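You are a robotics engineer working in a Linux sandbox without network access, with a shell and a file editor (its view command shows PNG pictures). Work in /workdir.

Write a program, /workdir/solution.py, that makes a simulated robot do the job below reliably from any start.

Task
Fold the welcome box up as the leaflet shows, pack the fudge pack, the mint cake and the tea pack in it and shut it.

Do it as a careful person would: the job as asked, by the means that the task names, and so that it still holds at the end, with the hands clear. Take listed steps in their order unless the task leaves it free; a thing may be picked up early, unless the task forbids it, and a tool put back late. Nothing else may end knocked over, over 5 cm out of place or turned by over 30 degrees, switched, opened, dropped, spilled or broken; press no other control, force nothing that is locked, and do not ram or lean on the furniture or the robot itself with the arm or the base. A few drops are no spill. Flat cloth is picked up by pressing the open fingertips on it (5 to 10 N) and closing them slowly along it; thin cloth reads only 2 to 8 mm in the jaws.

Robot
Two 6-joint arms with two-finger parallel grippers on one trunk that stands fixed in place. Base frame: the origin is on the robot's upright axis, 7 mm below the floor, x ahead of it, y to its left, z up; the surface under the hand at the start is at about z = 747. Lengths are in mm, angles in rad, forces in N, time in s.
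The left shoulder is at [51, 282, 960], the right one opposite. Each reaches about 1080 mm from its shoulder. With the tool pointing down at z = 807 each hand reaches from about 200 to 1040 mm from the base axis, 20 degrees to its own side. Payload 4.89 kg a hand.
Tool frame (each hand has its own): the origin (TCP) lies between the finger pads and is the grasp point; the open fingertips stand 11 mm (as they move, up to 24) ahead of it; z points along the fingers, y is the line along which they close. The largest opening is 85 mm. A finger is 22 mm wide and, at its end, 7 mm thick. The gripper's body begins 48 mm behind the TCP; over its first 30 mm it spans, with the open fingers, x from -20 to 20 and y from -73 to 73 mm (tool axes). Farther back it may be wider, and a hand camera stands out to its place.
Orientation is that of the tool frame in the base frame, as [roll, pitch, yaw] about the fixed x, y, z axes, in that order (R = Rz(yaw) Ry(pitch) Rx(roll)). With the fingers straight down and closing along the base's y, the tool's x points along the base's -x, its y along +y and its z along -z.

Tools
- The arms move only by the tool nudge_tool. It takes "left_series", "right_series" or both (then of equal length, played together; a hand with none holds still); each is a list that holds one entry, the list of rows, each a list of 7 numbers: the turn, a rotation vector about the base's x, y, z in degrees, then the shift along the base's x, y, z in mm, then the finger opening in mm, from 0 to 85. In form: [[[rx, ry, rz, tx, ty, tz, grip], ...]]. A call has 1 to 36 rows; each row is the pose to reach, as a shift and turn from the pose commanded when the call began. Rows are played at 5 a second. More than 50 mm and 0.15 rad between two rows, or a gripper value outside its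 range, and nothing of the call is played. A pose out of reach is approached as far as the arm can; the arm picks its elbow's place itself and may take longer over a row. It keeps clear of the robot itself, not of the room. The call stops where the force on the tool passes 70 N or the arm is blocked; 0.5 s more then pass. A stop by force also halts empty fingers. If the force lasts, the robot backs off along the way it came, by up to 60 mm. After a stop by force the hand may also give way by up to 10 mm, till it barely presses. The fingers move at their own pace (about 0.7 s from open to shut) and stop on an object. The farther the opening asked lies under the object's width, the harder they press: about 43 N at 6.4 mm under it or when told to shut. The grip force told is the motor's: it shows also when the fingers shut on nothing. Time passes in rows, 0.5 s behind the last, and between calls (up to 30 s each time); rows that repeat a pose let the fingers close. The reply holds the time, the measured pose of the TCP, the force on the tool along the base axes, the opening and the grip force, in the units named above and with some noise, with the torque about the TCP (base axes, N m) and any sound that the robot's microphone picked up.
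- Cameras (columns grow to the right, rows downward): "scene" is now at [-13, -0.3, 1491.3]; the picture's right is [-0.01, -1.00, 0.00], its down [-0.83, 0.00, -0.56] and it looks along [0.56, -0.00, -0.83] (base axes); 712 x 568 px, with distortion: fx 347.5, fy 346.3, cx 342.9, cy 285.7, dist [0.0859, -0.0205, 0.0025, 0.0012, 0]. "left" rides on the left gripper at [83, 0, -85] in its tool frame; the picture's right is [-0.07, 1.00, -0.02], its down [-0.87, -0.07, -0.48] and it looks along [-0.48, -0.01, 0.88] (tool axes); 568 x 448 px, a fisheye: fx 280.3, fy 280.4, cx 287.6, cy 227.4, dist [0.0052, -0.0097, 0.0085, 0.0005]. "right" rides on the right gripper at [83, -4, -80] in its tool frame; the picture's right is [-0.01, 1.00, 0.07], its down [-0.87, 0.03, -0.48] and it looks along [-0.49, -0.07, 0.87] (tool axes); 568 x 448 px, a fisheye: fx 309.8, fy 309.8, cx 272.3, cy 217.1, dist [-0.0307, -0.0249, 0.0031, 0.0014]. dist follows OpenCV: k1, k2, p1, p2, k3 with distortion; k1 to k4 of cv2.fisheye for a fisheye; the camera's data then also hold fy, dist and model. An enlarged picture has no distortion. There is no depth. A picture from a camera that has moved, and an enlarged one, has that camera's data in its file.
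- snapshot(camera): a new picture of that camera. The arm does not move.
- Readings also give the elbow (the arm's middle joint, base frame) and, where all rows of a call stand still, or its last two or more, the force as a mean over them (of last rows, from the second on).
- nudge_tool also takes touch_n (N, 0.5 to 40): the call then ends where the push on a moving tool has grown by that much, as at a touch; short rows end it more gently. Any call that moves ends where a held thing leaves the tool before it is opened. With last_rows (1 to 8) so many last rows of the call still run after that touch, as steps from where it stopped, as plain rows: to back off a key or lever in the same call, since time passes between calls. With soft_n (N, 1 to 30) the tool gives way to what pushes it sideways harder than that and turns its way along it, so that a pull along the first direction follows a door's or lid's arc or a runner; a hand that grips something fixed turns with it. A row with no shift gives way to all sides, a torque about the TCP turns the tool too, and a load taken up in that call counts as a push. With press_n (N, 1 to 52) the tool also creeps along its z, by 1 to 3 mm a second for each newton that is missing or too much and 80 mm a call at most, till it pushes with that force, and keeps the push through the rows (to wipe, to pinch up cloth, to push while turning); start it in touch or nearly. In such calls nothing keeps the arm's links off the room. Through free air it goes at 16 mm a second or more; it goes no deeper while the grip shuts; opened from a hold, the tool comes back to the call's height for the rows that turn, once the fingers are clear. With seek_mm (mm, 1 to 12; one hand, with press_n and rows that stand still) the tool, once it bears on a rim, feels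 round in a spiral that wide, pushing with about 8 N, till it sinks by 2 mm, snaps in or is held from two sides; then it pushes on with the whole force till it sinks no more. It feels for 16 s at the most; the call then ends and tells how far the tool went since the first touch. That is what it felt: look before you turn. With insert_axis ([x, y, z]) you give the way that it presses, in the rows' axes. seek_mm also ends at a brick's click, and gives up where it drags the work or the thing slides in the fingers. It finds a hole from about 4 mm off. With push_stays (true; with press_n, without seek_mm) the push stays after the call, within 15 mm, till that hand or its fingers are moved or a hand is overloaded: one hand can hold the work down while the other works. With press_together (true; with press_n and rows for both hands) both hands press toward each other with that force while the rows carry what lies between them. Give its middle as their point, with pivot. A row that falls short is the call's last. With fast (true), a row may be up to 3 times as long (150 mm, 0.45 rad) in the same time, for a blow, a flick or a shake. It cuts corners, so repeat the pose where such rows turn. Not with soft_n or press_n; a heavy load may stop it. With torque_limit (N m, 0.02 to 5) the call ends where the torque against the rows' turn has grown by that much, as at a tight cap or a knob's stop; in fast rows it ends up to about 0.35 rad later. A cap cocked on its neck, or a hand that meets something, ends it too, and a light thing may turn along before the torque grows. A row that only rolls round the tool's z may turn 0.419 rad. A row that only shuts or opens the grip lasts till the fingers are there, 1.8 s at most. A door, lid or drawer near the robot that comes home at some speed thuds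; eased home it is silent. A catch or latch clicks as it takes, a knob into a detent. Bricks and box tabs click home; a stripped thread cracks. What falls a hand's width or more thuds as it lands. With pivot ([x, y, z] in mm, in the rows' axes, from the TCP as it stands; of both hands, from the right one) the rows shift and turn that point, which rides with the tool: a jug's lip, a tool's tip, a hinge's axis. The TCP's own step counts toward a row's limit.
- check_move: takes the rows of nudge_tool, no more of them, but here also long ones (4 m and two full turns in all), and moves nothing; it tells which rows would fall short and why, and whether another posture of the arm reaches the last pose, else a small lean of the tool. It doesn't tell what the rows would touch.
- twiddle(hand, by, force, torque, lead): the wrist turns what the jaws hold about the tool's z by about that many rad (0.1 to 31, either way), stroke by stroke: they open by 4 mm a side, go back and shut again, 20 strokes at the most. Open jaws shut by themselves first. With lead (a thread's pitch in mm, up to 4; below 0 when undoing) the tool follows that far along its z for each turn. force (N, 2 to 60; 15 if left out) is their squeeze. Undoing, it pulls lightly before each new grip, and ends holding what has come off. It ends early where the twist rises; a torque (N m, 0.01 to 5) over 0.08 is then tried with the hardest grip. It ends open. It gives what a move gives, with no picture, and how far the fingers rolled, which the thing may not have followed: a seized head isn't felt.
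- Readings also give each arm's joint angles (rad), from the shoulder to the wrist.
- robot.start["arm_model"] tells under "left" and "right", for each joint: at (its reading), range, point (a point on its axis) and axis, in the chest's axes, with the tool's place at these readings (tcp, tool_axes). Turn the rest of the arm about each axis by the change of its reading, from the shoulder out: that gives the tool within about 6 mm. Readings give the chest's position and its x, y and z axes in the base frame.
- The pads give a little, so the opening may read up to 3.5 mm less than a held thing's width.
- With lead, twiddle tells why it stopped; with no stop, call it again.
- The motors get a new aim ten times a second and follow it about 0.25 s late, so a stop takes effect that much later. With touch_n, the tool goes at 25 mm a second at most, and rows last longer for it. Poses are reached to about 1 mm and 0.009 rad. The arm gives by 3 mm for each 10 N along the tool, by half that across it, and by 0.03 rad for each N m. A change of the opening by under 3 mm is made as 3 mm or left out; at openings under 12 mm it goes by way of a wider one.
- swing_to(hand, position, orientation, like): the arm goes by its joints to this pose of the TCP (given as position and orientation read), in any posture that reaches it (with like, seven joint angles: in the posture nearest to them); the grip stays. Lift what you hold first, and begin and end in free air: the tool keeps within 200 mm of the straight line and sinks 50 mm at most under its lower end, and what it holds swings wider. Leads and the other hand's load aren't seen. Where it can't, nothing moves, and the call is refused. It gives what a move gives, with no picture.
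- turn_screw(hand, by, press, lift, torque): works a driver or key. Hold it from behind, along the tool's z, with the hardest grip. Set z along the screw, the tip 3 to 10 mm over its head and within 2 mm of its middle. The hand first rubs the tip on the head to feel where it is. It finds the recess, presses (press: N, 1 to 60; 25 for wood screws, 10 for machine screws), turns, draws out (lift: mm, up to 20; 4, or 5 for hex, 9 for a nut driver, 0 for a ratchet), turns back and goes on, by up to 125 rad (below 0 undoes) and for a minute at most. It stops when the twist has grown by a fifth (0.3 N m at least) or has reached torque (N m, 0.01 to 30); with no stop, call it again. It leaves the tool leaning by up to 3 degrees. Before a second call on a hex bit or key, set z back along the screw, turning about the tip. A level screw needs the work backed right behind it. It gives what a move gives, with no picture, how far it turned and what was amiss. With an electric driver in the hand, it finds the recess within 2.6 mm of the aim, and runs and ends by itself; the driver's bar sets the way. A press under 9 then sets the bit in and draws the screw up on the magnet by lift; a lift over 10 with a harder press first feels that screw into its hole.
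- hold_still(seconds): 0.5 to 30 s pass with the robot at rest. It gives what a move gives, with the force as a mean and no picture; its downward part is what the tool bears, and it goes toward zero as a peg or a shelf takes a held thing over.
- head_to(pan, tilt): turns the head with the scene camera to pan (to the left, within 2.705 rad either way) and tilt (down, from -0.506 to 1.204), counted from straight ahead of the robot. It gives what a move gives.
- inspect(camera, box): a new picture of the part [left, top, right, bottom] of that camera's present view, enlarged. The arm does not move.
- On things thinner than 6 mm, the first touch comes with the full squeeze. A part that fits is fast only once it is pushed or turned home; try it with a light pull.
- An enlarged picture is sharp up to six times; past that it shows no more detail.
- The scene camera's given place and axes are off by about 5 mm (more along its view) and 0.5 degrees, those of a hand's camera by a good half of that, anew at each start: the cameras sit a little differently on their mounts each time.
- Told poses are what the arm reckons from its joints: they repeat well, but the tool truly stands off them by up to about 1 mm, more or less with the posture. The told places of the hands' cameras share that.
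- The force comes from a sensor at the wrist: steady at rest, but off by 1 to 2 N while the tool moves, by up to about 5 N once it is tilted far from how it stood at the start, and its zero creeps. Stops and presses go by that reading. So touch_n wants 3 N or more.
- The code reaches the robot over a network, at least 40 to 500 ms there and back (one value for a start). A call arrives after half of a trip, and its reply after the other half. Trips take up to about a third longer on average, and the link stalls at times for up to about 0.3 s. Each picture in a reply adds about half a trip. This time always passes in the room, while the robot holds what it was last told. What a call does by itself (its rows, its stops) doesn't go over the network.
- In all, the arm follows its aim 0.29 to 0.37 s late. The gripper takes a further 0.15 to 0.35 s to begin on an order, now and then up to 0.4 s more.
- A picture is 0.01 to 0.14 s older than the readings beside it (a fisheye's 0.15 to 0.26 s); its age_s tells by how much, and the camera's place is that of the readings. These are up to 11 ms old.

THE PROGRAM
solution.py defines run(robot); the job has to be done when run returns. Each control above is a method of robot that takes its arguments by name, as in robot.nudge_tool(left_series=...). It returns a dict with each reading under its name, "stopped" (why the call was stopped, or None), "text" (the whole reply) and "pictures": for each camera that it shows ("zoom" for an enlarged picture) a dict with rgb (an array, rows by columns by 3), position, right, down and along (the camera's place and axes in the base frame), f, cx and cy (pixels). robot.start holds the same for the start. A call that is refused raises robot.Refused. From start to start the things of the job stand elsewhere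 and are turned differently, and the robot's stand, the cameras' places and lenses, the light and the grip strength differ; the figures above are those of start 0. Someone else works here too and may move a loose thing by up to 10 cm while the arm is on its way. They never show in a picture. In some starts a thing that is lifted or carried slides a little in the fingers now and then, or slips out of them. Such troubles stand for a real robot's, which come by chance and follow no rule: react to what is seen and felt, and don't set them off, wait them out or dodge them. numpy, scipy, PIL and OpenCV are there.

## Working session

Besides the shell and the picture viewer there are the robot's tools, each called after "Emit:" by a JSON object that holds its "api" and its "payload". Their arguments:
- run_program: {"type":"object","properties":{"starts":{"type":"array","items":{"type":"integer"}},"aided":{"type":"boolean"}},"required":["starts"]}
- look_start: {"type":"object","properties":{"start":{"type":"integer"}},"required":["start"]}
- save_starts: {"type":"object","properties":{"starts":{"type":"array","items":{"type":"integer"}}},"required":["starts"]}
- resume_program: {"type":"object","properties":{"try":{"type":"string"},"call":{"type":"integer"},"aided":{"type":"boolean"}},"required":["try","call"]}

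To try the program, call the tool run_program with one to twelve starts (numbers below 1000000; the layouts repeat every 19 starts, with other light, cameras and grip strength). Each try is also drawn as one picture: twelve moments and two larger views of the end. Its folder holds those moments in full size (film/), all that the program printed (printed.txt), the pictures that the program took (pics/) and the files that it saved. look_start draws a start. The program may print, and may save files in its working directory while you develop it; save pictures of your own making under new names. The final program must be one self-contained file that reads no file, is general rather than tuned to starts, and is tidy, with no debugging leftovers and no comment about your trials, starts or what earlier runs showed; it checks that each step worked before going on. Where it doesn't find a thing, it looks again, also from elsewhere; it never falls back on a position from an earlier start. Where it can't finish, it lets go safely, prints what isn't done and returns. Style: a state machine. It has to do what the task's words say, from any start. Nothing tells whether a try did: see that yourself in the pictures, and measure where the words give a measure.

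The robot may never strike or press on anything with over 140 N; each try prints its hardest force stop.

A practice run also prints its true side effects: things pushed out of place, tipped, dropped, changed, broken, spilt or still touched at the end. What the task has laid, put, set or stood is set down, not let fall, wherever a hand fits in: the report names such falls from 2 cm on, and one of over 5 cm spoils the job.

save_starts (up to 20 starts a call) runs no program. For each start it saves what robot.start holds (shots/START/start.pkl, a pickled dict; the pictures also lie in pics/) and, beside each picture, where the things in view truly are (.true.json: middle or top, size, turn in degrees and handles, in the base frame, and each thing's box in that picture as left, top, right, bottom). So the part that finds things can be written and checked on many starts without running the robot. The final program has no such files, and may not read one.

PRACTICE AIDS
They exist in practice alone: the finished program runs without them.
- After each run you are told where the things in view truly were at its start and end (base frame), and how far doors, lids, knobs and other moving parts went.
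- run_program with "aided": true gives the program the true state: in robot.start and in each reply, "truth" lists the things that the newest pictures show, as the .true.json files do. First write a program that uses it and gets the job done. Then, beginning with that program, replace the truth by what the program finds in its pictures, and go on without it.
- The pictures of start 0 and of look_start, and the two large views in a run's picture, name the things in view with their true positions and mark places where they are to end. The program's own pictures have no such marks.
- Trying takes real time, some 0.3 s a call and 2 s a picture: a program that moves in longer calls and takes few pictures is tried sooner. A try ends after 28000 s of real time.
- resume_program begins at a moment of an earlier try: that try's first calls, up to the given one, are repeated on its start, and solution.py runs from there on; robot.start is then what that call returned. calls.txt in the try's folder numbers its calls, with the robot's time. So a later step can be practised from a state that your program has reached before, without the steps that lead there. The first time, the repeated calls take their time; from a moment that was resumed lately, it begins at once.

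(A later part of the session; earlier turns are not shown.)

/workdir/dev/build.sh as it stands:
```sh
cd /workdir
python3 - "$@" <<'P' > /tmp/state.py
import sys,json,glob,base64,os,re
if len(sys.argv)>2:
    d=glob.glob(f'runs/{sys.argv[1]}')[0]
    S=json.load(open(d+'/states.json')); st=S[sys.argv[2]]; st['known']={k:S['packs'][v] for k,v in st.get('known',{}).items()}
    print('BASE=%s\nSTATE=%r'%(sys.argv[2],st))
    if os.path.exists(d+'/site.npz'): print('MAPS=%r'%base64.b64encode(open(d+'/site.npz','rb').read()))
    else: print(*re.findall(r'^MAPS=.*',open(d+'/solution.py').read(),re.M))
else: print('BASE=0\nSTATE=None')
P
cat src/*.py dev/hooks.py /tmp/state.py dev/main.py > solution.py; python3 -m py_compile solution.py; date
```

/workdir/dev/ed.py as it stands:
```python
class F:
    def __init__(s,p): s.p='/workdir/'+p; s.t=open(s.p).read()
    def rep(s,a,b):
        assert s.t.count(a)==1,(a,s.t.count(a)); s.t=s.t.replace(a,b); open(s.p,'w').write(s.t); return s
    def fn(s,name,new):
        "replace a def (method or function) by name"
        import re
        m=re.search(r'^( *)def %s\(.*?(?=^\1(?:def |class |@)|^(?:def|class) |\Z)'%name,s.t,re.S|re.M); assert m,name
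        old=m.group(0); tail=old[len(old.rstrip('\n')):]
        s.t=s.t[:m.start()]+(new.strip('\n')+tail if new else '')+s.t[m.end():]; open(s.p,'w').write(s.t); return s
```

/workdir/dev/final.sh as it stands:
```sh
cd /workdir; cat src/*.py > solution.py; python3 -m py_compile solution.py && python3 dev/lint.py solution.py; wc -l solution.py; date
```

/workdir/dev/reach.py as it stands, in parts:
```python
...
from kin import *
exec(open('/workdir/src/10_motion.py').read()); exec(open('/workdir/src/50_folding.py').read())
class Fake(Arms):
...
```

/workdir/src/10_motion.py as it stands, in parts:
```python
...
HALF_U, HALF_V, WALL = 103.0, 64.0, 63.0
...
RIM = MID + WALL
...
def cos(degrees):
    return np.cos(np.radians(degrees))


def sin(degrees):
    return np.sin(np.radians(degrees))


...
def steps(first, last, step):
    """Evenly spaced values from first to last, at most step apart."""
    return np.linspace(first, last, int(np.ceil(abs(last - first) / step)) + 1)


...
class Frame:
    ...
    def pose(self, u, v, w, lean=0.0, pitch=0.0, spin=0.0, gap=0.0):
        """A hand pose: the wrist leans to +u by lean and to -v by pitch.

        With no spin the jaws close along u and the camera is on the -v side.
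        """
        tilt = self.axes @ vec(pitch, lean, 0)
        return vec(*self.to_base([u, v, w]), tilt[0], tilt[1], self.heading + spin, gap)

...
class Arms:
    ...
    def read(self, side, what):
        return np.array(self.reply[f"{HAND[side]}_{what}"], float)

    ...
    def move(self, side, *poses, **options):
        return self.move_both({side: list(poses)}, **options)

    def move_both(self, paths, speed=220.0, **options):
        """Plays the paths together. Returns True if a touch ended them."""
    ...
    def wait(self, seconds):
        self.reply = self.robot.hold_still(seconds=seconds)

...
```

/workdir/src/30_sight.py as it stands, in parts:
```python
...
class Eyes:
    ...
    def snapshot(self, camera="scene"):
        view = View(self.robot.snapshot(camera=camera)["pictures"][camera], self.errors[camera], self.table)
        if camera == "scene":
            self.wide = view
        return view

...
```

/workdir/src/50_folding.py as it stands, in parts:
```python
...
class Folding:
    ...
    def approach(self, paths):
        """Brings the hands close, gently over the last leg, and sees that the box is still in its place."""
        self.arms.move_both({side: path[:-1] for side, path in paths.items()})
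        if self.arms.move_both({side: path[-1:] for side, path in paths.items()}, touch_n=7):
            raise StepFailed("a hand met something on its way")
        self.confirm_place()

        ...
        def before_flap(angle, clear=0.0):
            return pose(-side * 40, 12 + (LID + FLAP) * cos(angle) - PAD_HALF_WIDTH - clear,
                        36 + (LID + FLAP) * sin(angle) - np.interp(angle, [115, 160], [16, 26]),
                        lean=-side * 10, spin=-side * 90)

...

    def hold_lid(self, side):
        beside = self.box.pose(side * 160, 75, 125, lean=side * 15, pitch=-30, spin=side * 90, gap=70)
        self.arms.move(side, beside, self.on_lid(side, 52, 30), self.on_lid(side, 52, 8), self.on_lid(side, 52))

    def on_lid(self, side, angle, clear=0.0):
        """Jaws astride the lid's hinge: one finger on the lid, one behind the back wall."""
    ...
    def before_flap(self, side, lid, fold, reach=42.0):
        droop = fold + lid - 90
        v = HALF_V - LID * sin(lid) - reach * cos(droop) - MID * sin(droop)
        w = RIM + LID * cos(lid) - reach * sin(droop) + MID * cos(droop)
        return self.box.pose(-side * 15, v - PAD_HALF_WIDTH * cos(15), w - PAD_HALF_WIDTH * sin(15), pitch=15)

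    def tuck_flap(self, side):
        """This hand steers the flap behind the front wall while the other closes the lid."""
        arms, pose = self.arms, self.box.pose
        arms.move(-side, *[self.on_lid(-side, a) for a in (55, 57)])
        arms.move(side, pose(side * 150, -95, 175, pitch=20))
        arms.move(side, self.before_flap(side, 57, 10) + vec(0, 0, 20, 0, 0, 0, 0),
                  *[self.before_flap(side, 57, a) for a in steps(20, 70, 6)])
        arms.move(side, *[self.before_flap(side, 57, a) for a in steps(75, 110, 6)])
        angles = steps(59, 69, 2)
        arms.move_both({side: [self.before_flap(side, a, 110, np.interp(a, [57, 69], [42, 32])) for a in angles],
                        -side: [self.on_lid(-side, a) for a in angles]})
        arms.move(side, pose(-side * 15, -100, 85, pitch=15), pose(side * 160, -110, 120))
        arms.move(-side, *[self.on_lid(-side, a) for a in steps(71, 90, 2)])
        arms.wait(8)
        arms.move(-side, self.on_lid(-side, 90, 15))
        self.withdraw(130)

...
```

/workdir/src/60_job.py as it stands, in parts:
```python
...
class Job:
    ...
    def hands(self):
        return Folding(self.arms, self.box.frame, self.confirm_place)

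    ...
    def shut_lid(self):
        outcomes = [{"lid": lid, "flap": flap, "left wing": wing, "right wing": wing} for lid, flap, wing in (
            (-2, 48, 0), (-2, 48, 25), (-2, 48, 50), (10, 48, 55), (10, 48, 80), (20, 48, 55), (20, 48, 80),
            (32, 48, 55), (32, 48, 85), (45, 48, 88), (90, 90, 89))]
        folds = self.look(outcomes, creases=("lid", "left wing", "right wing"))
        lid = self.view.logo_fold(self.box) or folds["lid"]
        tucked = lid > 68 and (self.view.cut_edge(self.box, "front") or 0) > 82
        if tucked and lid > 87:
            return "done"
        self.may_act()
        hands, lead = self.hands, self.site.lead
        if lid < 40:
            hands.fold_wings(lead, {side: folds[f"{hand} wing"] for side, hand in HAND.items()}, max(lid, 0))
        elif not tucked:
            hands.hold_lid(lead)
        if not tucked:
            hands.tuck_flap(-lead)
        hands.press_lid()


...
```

```bash
cd /workdir && for r in 076_start193 076_start194; do grep -A30 "^# .* shut_lid" runs/$r/printed.txt | cut -c1-170 | head -34; done; sed -n 296,332p runs/075_start193/calls.txt | tr '\n' ';'
```

```text
# 303 shut_lid 0.3s err(-0.4,1.6,-0.3) -0.3 a0.98 Linner92/94 Rinner92/95
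304 663s approach l(-144,65,182.0) F(-1,-1,1) r(145,60,182.0) F(1,-0,0) 
305 665s approach l(-136,65,147.5) F(-2,-1,0) r(137,61,147.7) F(1,-0,-0) 
306 0s confirm_place snap 
307 667s fold_wings l(-136,66,147.4) F(-1,-1,1) g2.6/23 r(137,61,147.6) F(0,-0,-0) g3.3/23 Rwing=4
308 671s fold_wings l(-87,19,147.6) F(-2,-2,0) g2.6/23 r(88,19,147.7) F(2,0,3) g2.6/23 Lwing=96 Rwing=96
309 673s fold_wings hold 
310 676s fold_wings l(-87,-29,81.1) F(-3,-6,1) g3.3/23 r(87,-29,80.8) F(-1,-1,5) g2.6/22 
311 680s fold_wings hold 
312 682s fold_wings r(170,-60,120.0) F(-1,-0,2) Rwing=88 lid=51
313 688s hold_lid r(15,47,74.7) F(1,1,-1) B=91
314 690s fold_wings l(-165,-70,109.9) F(-2,-4,-1) Lwing=88 lid=49
315 692s tuck_flap r(15,46,73.7) F(2,2,4) g71.6/2 lid=52
316 693s tuck_flap l(-149,-95,175.0) F(-1,-2,-1) 
317 697s tuck_flap l(15,-86,106.2) F(-1,-5,2) flap=73
318 699s tuck_flap l(16,-63,89.7) F(-1,-5,1) flap=108 lid=54
319 701s tuck_flap l(16,-66,74.0) F(-1,-5,-0) r(15,44,70.5) F(-1,6,6) lid=63
320 703s tuck_flap l(-159,-110,120.6) F(0,-1,-0) flap=103 m@569,101,748,176,t0 t@566,39,753,0,t0
321 707s tuck_flap r(16,39,59.9) F(1,0,4) flap=93 lid=86
322 715s tuck_flap hold 
323 716s tuck_flap r(15,45,72.3) F(1,0,-1) 
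324 720s withdraw l(-360,-145,300.2) F(-0,-1,-0) r(440,-149,299.4) F(-0,-0,-1) 
325 724s travel r(0,-48,95.2) F(-0,-0,-0) 
326 726s press_lid r(1,-48,64.8) F(0,-1,3) flap=90 lid=89
327 733s press_lid hold 
328 734s press_lid r(1,-48,95.4) F(-0,0,-0) 
329 738s withdraw l(-360,-145,300.0) F(0,-1,-0) r(440,-149,299.8) F(0,-0,-0) 
330 0s look insp 
# 330 shut_lid 0.3s err(0.6,0.1,-0.3) -0.8 a0.99 lid103/90 Linner92/94 Rinner92/95
The box is folded, packed and shut.
                                                                                                                                                                          
# 322 shut_lid 0.3s err(0.3,1.6,0.3) 0.1 a0.95 Linner92/95
323 704s approach l(-144,66,182.1) F(-0,-0,0) r(145,63,181.0) F(0,-0,0) 
324 706s approach l(-136,66,147.9) F(-0,0,-0) r(137,63,146.8) F(-0,-0,-0) 
325 0s confirm_place snap 
326 708s fold_wings l(-136,66,147.4) F(-1,0,-1) g3.0/22 r(137,63,146.3) F(1,-0,-0) g3.0/22 Lwing=-3
327 712s fold_wings l(-87,19,147.4) F(-1,1,1) g3.3/22 r(88,19,146.8) F(1,0,-1) g3.3/23 Lwing=96 Rwing=95 t@570,-7,745,180,t0
328 714s fold_wings hold 
329 717s fold_wings l(-87,-29,80.6) F(-1,1,3) g3.3/22 r(88,-29,80.1) F(1,3,-1) g3.3/21 t@571,-7,745,-180,t0
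330 721s fold_wings hold 
331 723s fold_wings r(170,-60,119.4) F(1,2,-1) Rwing=88 lid=51
332 729s hold_lid r(15,48,73.2) F(0,-1,1) B=91
333 731s fold_wings l(-165,-70,110.0) F(-1,1,-0) Lwing=88 lid=49
334 733s tuck_flap r(16,46,73.2) F(0,-0,5) lid=53 t@570,-7,745,180,t0 w@569,-4,732,0,t0
335 735s tuck_flap l(-150,-95,175.7) F(-0,-0,0) 
336 738s tuck_flap l(15,-86,106.0) F(-0,-3,2) flap=74 lid=54
337 740s tuck_flap l(15,-63,89.5) F(-1,-4,3) flap=110
338 743s tuck_flap l(15,-66,73.3) F(-0,-4,1) r(16,45,69.5) F(-1,3,7) g69.2/3 lid=63
339 745s tuck_flap l(-160,-110,119.8) F(-1,-0,0) flap=103
340 748s tuck_flap r(16,40,60.1) F(-0,-2,6) g62.9/2 flap=94 lid=86
341 756s tuck_flap hold 
342 758s tuck_flap r(15,45,71.7) F(0,-1,1) 
343 761s withdraw l(-403,-152,300.4) F(1,-0,-0) r(397,-149,299.0) F(-0,-0,-0) 
344 764s travel r(-0,-48,94.9) F(0,-0,-0) 
345 766s press_lid r(-0,-48,64.2) F(1,-1,2) flap=90 lid=90
346 773s press_lid hold 
347 774s press_lid r(0,-48,94.1) F(0,-0,-0) 
348 778s withdraw l(-403,-152,300.0) F(1,0,-1) r(396,-150,298.5) F(-0,0,-1) 
349 0s look insp 
# 349 shut_lid 0.3s err(-0.4,-0.1,0.3) 1.0 a0.99 lid104/90 Linner92/95
The box is folded, packed and shut.
                                                                                                                                                                          
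296 641.4 s nudge_tool;297 643.3 s nudge_tool;298 646.7 s nudge_tool;299 654.3 s hold_still;300 656.2 s nudge_tool;301 658.7 s nudge_tool;302 660.6 s nudge_tool;303 663.3 s nudge_tool;304 663.3 s inspect;305 666.4 s nudge_tool;306 668.5 s nudge_tool;307 668.6 s snapshot;308 670.5 s nudge_tool;309 674.4 s nudge_tool;310 676.0 s hold_still;311 679.2 s nudge_tool;312 682.8 s hold_still;313 685.1 s nudge_tool;314 690.8 s nudge_tool;315 693.5 s nudge_tool;316 694.6 s nudge_tool;317 696.1 s nudge_tool;318 699.6 s nudge_tool;319 701.7 s nudge_tool;320 704.2 s nudge_tool;321 706.1 s nudge_tool;322 709.6 s nudge_tool;323 718.1 s hold_still;324 719.0 s nudge_tool;325 722.8 s nudge_tool;326 726.2 s nudge_tool;327 728.4 s nudge_tool;328 735.0 s hold_still;329 736.3 s nudge_tool;330 740.1 s nudge_tool;331 740.2 s inspect;332 744.6 s nudge_tool;
```

```bash
cd /workdir && cat > solution.py <<'E'
import numpy as np
def run(robot):
    r=robot.snapshot(camera="scene")
    for c in ("left","right"): 
        q=robot.snapshot(camera=c)
        for o in q.get('truth') or []:
            if 'now' in o and ('lid' in o['name'] or 'flap' in o['name'] or 'wall' in o['name']) or o['name']=='welcome box': print(c,o['name'],o.get('now'),o['centre'],o.get('yaw'))
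    for o in r.get('truth') or []:
        if 'now' in o and ('lid' in o['name'] or 'flap' in o['name']) or o['name']=='welcome box': print(o['name'],o.get('now'),o['centre'],o.get('yaw'))
    for k in ('left_position','right_position','left_force','right_force','right_finger_gap'): print(k,robot.start[k])
E
```

```text
(no output)
```

Emit:
{"api": "resume_program", "payload": {"try": "075_start193", "call": 319, "aided": true}}

```text
start 193: the program ran to its end; ended at 702 s after 3 calls; force stops 0; side effects: welcome box lid is still touched; welcome box flap is still touched; picture: runs/077_start193/film.png
truly, at the start (base frame, mm): welcome box middle [462.0, 45.0, 739.0], turned -87.0 degrees; fudge pack middle [561.0, -283.0, 749.0], turned -162.0 degrees; welcome box inside top [466.0, 45.0, 741.0], turned -87.0 degrees; mint cake middle [542.0, 441.0, 745.0], turned 154.0 degrees; tea pack middle [738.0, -156.0, 750.0], turned 84.0 degrees; welcome box right inner wall middle [474.0, -159.0, 739.0], turned to 0.0 degrees (shut 90.0, open 0.0); welcome box right wall top middle [472.0, -125.0, 739.0], turned to 0.0 degrees (shut 90.0, open 0.0); welcome box right back ear middle [564.0, -78.0, 739.0], turned to 0.0 degrees (shut 90.0, open 0.0); welcome box right outer wall middle [470.0, -90.0, 739.0], turned to 0.0 degrees (shut 90.0, open 0.0); welcome box left wall top middle [452.0, 214.0, 739.0], turned to 0.0 degrees (shut 90.0, open 0.0); welcome box left inner wall middle [450.0, 249.0, 739.0], turned to 0.0 degrees (shut 90.0, open 0.0); welcome box left back ear middle [548.0, 179.0, 739.0], turned to 0.0 degrees (shut 90.0, open 0.0); welcome box left outer wall middle [454.0, 180.0, 739.0], turned to 0.0 degrees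 (shut 90.0, open 0.0); welcome box right lid wing middle [659.0, -59.0, 739.0], turned to 0.0 degrees (shut 90.0, open 0.0); welcome box right front ear middle [375.0, -89.0, 739.0], turned to -0.0 degrees (shut 90.0, open 0.0); welcome box left lid wing middle [646.0, 171.0, 739.0], turned to 0.0 degrees (shut 90.0, open 0.0)
truly, at the end (base frame, mm): welcome box middle [566.0, 39.0, 739.0], turned -90.0 degrees; fudge pack middle [567.0, -26.0, 752.0], turned -179.0 degrees; welcome box inside top [570.0, 39.0, 741.0], turned -90.0 degrees; mint cake middle [569.0, 103.0, 748.0], turned 176.0 degrees; tea pack middle [563.0, 42.0, 753.0], turned 0.0 degrees; welcome box tuck flap middle [519.0, 39.0, 846.0], turned to 108.5 degrees (shut 90.0, open 0.0); welcome box lid middle [578.0, 39.0, 838.0], turned to 54.0 degrees (shut 90.0, open 0.0); welcome box back wall middle [630.0, 40.0, 771.0], turned to 91.2 degrees (shut 90.0, open 0.0); welcome box front wall middle [502.0, 39.0, 771.0], turned to 89.5 degrees (shut 90.0, open 0.0); welcome box right lid wing middle [564.0, -53.0, 819.0], turned to 88.1 degrees (shut 90.0, open 0.0); welcome box right wall top middle [567.0, -61.0, 803.0], turned to 85.5 degrees (shut 90.0, open 0.0); welcome box right inner wall middle [567.0, -57.0, 772.0], turned to 93.8 degrees (shut 90.0, open 0.0); welcome box right outer wall middle [567.0, -64.0, 771.0], turned to 89.6 degrees (shut 90.0, open 0.0); welcome box left lid wing middle [563.0, 132.0, 819.0], turned to 88.1 degrees (shut 90.0, open 0.0); welcome box left wall top middle [566.0, 140.0, 803.0], turned to 86.1 degrees (shut 90.0, open 0.0); welcome box left inner wall middle [566.0, 136.0, 772.0], turned to 93.2 degrees (shut 90.0, open 0.0)
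truly, parts that move: welcome box right inner wall turns from 90 (shut) to 0 (open) degrees: 0 at the start, 0 to 107.5 on the way, 93.8 at the end; welcome box right wall top turns from 90 (shut) to 0 (open) degrees: 0 at the start, 0 to 98.5 on the way, 85.5 at the end; welcome box right back ear turns from 90 (shut) to 0 (open) degrees: 0 at the start, -27.4 to 158 on the way, 89.6 at the end; welcome box right outer wall turns from 90 (shut) to 0 (open) degrees: 0 at the start, 0 to 90 on the way, 89.6 at the end; welcome box left wall top turns from 90 (shut) to 0 (open) degrees: 0 at the start, -0.1 to 99.3 on the way, 86.1 at the end; welcome box left inner wall turns from 90 (shut) to 0 (open) degrees: 0 at the start, 0 to 108.6 on the way, 93.2 at the end; welcome box left back ear turns from 90 (shut) to 0 (open) degrees: 0 at the start, -27.4 to 159.8 on the way, 89.6 at the end; welcome box left outer wall turns from 90 (shut) to 0 (open) degrees: 0 at the start, 0 to 90.4 on the way, 89.6 at the end
left welcome box None [566.0, 39.0, 739.0] -90.0
left welcome box tuck flap 108.5 [519.0, 39.0, 846.0] None
left welcome box lid 54.0 [578.0, 39.0, 838.0] None
left welcome box back wall 91.2 [630.0, 40.0, 771.0] None
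left welcome box front wall 89.5 [502.0, 39.0, 771.0] None
left welcome box right lid wing 88.1 [564.0, -53.0, 819.0] None
left welcome box right wall top 85.5 [567.0, -61.0, 803.0] None
left welcome box right inner wall 93.8 [567.0, -57.0, 772.0] None
left welcome box right outer wall 89.6 [567.0, -64.0, 771.0] None
left welcome box left lid wing 88.1 [563.0, 132.0, 819.0] None
right welcome box None [566.0, 39.0, 739.0] -90.0
right welcome box tuck flap 108.5 [519.0, 39.0, 846.0] None
right welcome box lid 54.0 [578.0, 39.0, 838.0] None
right welcome box back wall 91.2 [630.0, 40.0, 771.0] None
right welcome box front wall 89.5 [502.0, 39.0, 771.0] None
right welcome box right lid wing 88.1 [564.0, -53.0, 819.0] None
right welcome box right wall top 85.5 [567.0, -61.0, 803.0] None
right welcome box right inner wall 93.8 [567.0, -57.0, 772.0] None
right welcome box right outer wall 89.6 [567.0, -64.0, 771.0] None
right welcome box left lid wing 88.1 [563.0, 132.0, 819.0] None
right welcome box left wall top 86.1 [566.0, 140.0, 803.0] None
right welcome box left inner wall 93.2 [566.0, 136.0, 772.0] None
welcome box None [566.0, 39.0, 739.0] -90.0
welcome box tuck flap 108.5 [519.0, 39.0, 846.0] None
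welcome box lid 54.0 [578.0, 39.0, 838.0] None
welcome box right lid wing 88.1 [564.0, -53.0, 819.0] None
welcome box left lid wing 88.1 [563.0, 132.0, 819.0] None
left_position [496.2, 25.3, 850.3]
right_position [623.3, 18.2, 819.9]
left_force [-4.6, 1.5, 1.7]
right_force [2.1, -1.1, 0.1]
right_finger_gap 71.0
```

```bash
cd /workdir && cat > solution.py <<'E'
import numpy as np
def run(robot):
    for c in ("left","right"): robot.snapshot(camera=c)
    for k in ('left_position','right_position','left_force','right_force','right_finger_gap'): print(k,robot.start[k])
E
```

```text
(no output)
```

Emit:
{"api": "resume_program", "payload": {"try": "075_start193", "call": 320, "aided": true}}

```text
start 193: the program ran to its end; ended at 704 s after 2 calls; force stops 0; side effects: welcome box lid is still touched; welcome box flap is still touched; picture: runs/078_start193/film.png
truly, at the start (base frame, mm): welcome box middle [462.0, 45.0, 739.0], turned -87.0 degrees; fudge pack middle [561.0, -283.0, 749.0], turned -162.0 degrees; welcome box inside top [466.0, 45.0, 741.0], turned -87.0 degrees; mint cake middle [542.0, 441.0, 745.0], turned 154.0 degrees; tea pack middle [738.0, -156.0, 750.0], turned 84.0 degrees; welcome box right inner wall middle [474.0, -159.0, 739.0], turned to 0.0 degrees (shut 90.0, open 0.0); welcome box right wall top middle [472.0, -125.0, 739.0], turned to 0.0 degrees (shut 90.0, open 0.0); welcome box right back ear middle [564.0, -78.0, 739.0], turned to 0.0 degrees (shut 90.0, open 0.0); welcome box right outer wall middle [470.0, -90.0, 739.0], turned to 0.0 degrees (shut 90.0, open 0.0); welcome box left wall top middle [452.0, 214.0, 739.0], turned to 0.0 degrees (shut 90.0, open 0.0); welcome box left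 inner wall middle [450.0, 249.0, 739.0], turned to 0.0 degrees (shut 90.0, open 0.0); welcome box left back ear middle [548.0, 179.0, 739.0], turned to 0.0 degrees (shut 90.0, open 0.0); welcome box left outer wall middle [454.0, 180.0, 739.0], turned to 0.0 degrees (shut 90.0, open 0.0); welcome box right lid wing middle [659.0, -59.0, 739.0], turned to 0.0 degrees (shut 90.0, open 0.0); welcome box right front ear middle [375.0, -89.0, 739.0], turned to -0.0 degrees (shut 90.0, open 0.0); welcome box left lid wing middle [646.0, 171.0, 739.0], turned to 0.0 degrees (shut 90.0, open 0.0)
truly, at the end (base frame, mm): welcome box middle [566.0, 39.0, 739.0], turned -90.0 degrees; fudge pack middle [567.0, -26.0, 752.0], turned -179.0 degrees; mint cake middle [569.0, 103.0, 748.0], turned 176.0 degrees; tea pack middle [563.0, 42.0, 753.0], turned 0.0 degrees; welcome box tuck flap middle [514.0, 39.0, 830.0], turned to 108.6 degrees (shut 90.0, open 0.0); welcome box lid middle [573.0, 39.0, 830.0], turned to 62.5 degrees (shut 90.0, open 0.0); welcome box back wall middle [630.0, 40.0, 771.0], turned to 91.2 degrees (shut 90.0, open 0.0); welcome box front wall middle [502.0, 39.0, 771.0], turned to 89.5 degrees (shut 90.0, open 0.0); welcome box right lid wing middle [562.0, -53.0, 810.0], turned to 88.4 degrees (shut 90.0, open 0.0); welcome box right back ear middle [601.0, -61.0, 769.0], turned to 89.6 degrees (shut 90.0, open 0.0); welcome box right wall top middle [567.0, -61.0, 803.0], turned to 85.5 degrees (shut 90.0, open 0.0); welcome box right inner wall middle [567.0, -57.0, 772.0], turned to 93.8 degrees (shut 90.0, open 0.0); welcome box right outer wall middle [567.0, -64.0, 771.0], turned to 89.6 degrees (shut 90.0, open 0.0); welcome box left lid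 wing middle [561.0, 132.0, 810.0], turned to 88.4 degrees (shut 90.0, open 0.0); welcome box left wall top middle [566.0, 140.0, 803.0], turned to 86.1 degrees (shut 90.0, open 0.0); welcome box left inner wall middle [566.0, 136.0, 772.0], turned to 93.2 degrees (shut 90.0, open 0.0)
truly, parts that move: welcome box right inner wall turns from 90 (shut) to 0 (open) degrees: 0 at the start, 0 to 93.8 on the way, 93.8 at the end; welcome box right wall top turns from 90 (shut) to 0 (open) degrees: 0 at the start, 0 to 85.5 on the way, 85.5 at the end; welcome box right back ear turns from 90 (shut) to 0 (open) degrees: 0 at the start, 0 to 89.6 on the way, 89.6 at the end; welcome box right outer wall turns from 90 (shut) to 0 (open) degrees: 0 at the start, 0 to 89.6 on the way, 89.6 at the end; welcome box left wall top turns from 90 (shut) to 0 (open) degrees: 0 at the start, 0 to 86.1 on the way, 86.1 at the end; welcome box left inner wall turns from 90 (shut) to 0 (open) degrees: 0 at the start, 0 to 93.2 on the way, 93.2 at the end; welcome box left back ear turns from 90 (shut) to 0 (open) degrees: 0 at the start, 0 to 0 on the way, 0 at the end; welcome box left outer wall turns from 90 (shut) to 0 (open) degrees: 0 at the start, 0 to 89.6 on the way, 89.6 at the end
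left_position [493.8, 25.3, 834.8]
right_position [620.1, 17.7, 819.6]
left_force [-4.6, 1.1, -0.3]
right_force [4.5, -1.7, 5.6]
right_finger_gap 69.3
```

```bash
cd /workdir && cat > /tmp/e.py <<'E'
exec(open('dev/ed.py').read())
f=F('src/50_folding.py')
f.rep('''        angles = steps(59, 69, 2)
        arms.move_both({side: [self.before_flap(side, a, 110, np.interp(a, [57, 69], [42, 32])) for a in angles],
                        -side: [self.on_lid(-side, a) for a in angles]})
''','''        angles = steps(59, 77, 2)
        folds, reaches = np.interp(angles, [71, 77], [110, 105]), np.interp(angles, [57, 69, 77], [42, 32, 17])
        arms.move_both({side: [self.before_flap(side, *stage) for stage in zip(angles, folds, reaches)],
                        -side: [self.on_lid(-side, a) for a in angles]})
''').rep('steps(71, 90, 2)','steps(79, 90, 2)')
f.rep('''    def hold_lid(self, side):
''','''    def reopen_lid(self, side):
        """A finger from the side lifts the lid by a flap that has come down outside the front wall."""
        def under_flap(angle, u=72.0):
            return self.box.pose(side * u, HALF_V - 152 * cos(angle), RIM - 19 + 152 * sin(angle), lean=side * 55)

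        self.approach({side: [under_flap(0, 200), under_flap(0, 120), under_flap(0)]})
        self.arms.move(side, *[under_flap(a) for a in steps(3, 38, 3)])
        self.arms.wait(4)
        self.arms.move(side, under_flap(28), under_flap(24, 110), under_flap(24, 200), speed=80)

    def hold_lid(self, side):
''')
j=F('src/60_job.py')
j.rep('''        elif not tucked:
            hands.hold_lid(lead)
''','''        elif not tucked:
            if lid > 55:
                hands.reopen_lid(-lead)
            hands.hold_lid(lead)
''')
E
python3 /tmp/e.py; sh dev/build.sh 076_start193 329; sed -i 's/^BASE=329/BASE=330/' solution.py
```

```text
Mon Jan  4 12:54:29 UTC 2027
```

Emit:
{"api": "resume_program", "payload": {"try": "075_start193", "call": 330, "aided": true}}

```text
start 193: the program ran to its end; ended at 809 s after 25 calls; force stops 0; side effects: none; picture: runs/079_start193/film.png
truly, at the start (base frame, mm): welcome box middle [462.0, 45.0, 739.0], turned -87.0 degrees; fudge pack middle [561.0, -283.0, 749.0], turned -162.0 degrees; welcome box inside top [466.0, 45.0, 741.0], turned -87.0 degrees; mint cake middle [542.0, 441.0, 745.0], turned 154.0 degrees; tea pack middle [738.0, -156.0, 750.0], turned 84.0 degrees; welcome box right inner wall middle [474.0, -159.0, 739.0], turned to 0.0 degrees (shut 90.0, open 0.0); welcome box right wall top middle [472.0, -125.0, 739.0], turned to 0.0 degrees (shut 90.0, open 0.0); welcome box right back ear middle [564.0, -78.0, 739.0], turned to 0.0 degrees (shut 90.0, open 0.0); welcome box right outer wall middle [470.0, -90.0, 739.0], turned to 0.0 degrees (shut 90.0, open 0.0); welcome box left wall top middle [452.0, 214.0, 739.0], turned to 0.0 degrees (shut 90.0, open 0.0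); welcome box left inner wall middle [450.0, 249.0, 739.0], turned to 0.0 degrees (shut 90.0, open 0.0); welcome box left back ear middle [548.0, 179.0, 739.0], turned to 0.0 degrees (shut 90.0, open 0.0); welcome box left outer wall middle [454.0, 180.0, 739.0], turned to 0.0 degrees (shut 90.0, open 0.0); welcome box right lid wing middle [659.0, -59.0, 739.0], turned to 0.0 degrees (shut 90.0, open 0.0); welcome box right front ear middle [375.0, -89.0, 739.0], turned to -0.0 degrees (shut 90.0, open 0.0); welcome box left lid wing middle [646.0, 171.0, 739.0], turned to 0.0 degrees (shut 90.0, open 0.0)
truly, at the end (base frame, mm): welcome box middle [568.0, 37.0, 739.0], turned -89.0 degrees; fudge pack middle [569.0, -27.0, 752.0], turned -179.0 degrees; welcome box inside top [572.0, 37.0, 741.0], turned -89.0 degrees; mint cake middle [570.0, 102.0, 748.0], turned 176.0 degrees; tea pack middle [564.0, 40.0, 753.0], turned 1.0 degrees; welcome box left wall top middle [567.0, 138.0, 803.0], turned to 86.1 degrees (shut 90.0, open 0.0); welcome box left front ear middle [531.0, 137.0, 770.0], turned to 89.6 degrees (shut 90.0, open 0.0); welcome box left outer wall middle [567.0, 141.0, 771.0], turned to 89.6 degrees (shut 90.0, open 0.0); welcome box left lid wing middle [566.0, 130.0, 777.0], turned to 89.0 degrees (shut 90.0, open 0.0); welcome box left inner wall middle [567.0, 134.0, 772.0], turned to 93.2 degrees (shut 90.0, open 0.0); welcome box right wall top middle [569.0, -63.0, 803.0], turned to 85.5 degrees (shut 90.0, open 0.0)
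truly, parts that move: welcome box right inner wall turns from 90 (shut) to 0 (open) degrees: 0 at the start, 0 to 93.8 on the way, 93.8 at the end; welcome box right wall top turns from 90 (shut) to 0 (open) degrees: 0 at the start, 0 to 85.5 on the way, 85.5 at the end; welcome box right back ear turns from 90 (shut) to 0 (open) degrees: 0 at the start, 0 to 0 on the way, 0 at the end; welcome box right outer wall turns from 90 (shut) to 0 (open) degrees: 0 at the start, 0 to 89.6 on the way, 89.6 at the end; welcome box left wall top turns from 90 (shut) to 0 (open) degrees: 0 at the start, 0 to 86.1 on the way, 86.1 at the end; welcome box left inner wall turns from 90 (shut) to 0 (open) degrees: 0 at the start, 0 to 93.2 on the way, 93.2 at the end; welcome box left back ear turns from 90 (shut) to 0 (open) degrees: 0 at the start, 0 to 0 on the way, 0 at the end; welcome box left outer wall turns from 90 (shut) to 0 (open) degrees: 0 at the start, 0 to 89.6 on the way, 89.6 at the end
```

```bash
cd /workdir && cut -c1-170 runs/079_start193/printed.txt | head -70
```

```text
331 0s _run_module_as_main snap flap=48
332 0s look insp 
# 332 shut_lid 0.3s err(0.1,0.5,-0.3) -0.8 a0.95 lid101/90 flap90/48 Rinner92/95
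333 744s approach l(-119,-89,45.0) F(-4,-4,2) F=91 lid=75
334 747s approach l(-72,-88,45.3) F(-4,-3,2) lid=69
335 0s confirm_place snap 
336 750s reopen_lid l(-72,-56,138.9) F(-5,-4,2) Lwing=87 Rwing=87 lid=37 m@566,102,748,177,t0
337 755s reopen_lid hold 
338 758s reopen_lid l(-199,-75,107.6) F(-4,-4,3) 
339 762s hold_lid r(15,49,74.0) F(1,1,-1) lid=47 t@560,41,753,1,t0 w@563,38,739,1,t0
340 763s tuck_flap r(15,47,72.1) F(1,2,1) lid=53
341 765s tuck_flap l(-149,-95,175.3) F(-1,-2,0) 
342 769s tuck_flap l(15,-85,105.7) F(-0,-3,1) flap=76 lid=54
343 771s tuck_flap l(15,-63,89.0) F(-1,-6,0) Lwing=88 f@570,-27,752,-179,t0 flap=105 lid=57 m@570,102,748,177,t0 t@565,41,753,1,t0 w@569,38,739,1,t0
344 774s tuck_flap l(15,-69,72.7) F(-1,-1,0) r(15,43,65.1) F(1,1,3) Rwing=89 flap=101 lid=74
345 776s tuck_flap l(-160,-111,119.6) F(0,-1,0) 
346 778s tuck_flap r(15,41,60.3) F(1,2,4) flap=94 lid=86
347 787s tuck_flap hold F=89
348 788s tuck_flap r(14,46,72.3) F(1,-0,-1) 
349 792s withdraw l(-363,-141,300.2) F(0,-1,0) r(436,-151,298.7) F(-0,0,-1) 
350 795s travel r(-1,-48,94.0) F(-0,-0,-0) 
351 797s press_lid r(-1,-47,63.8) F(0,-1,2) flap=90 lid=90
352 804s press_lid hold 
353 805s press_lid r(-0,-47,93.9) F(-0,-0,-1) 
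354 809s withdraw l(-362,-141,300.0) F(-0,-1,0) r(437,-151,299.2) F(-0,-0,-0) 
355 0s look insp 
# 355 shut_lid 0.3s err(0.9,-0.1,-0.3) -0.2 a0.99 lid104/90 Rinner92/94
The box is folded, packed and shut.
                                                                                                                                                                          
```

```bash
cd /workdir; sh dev/final.sh
```

```text
long 0 max 120
1868 solution.py
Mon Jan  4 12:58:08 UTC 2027
```

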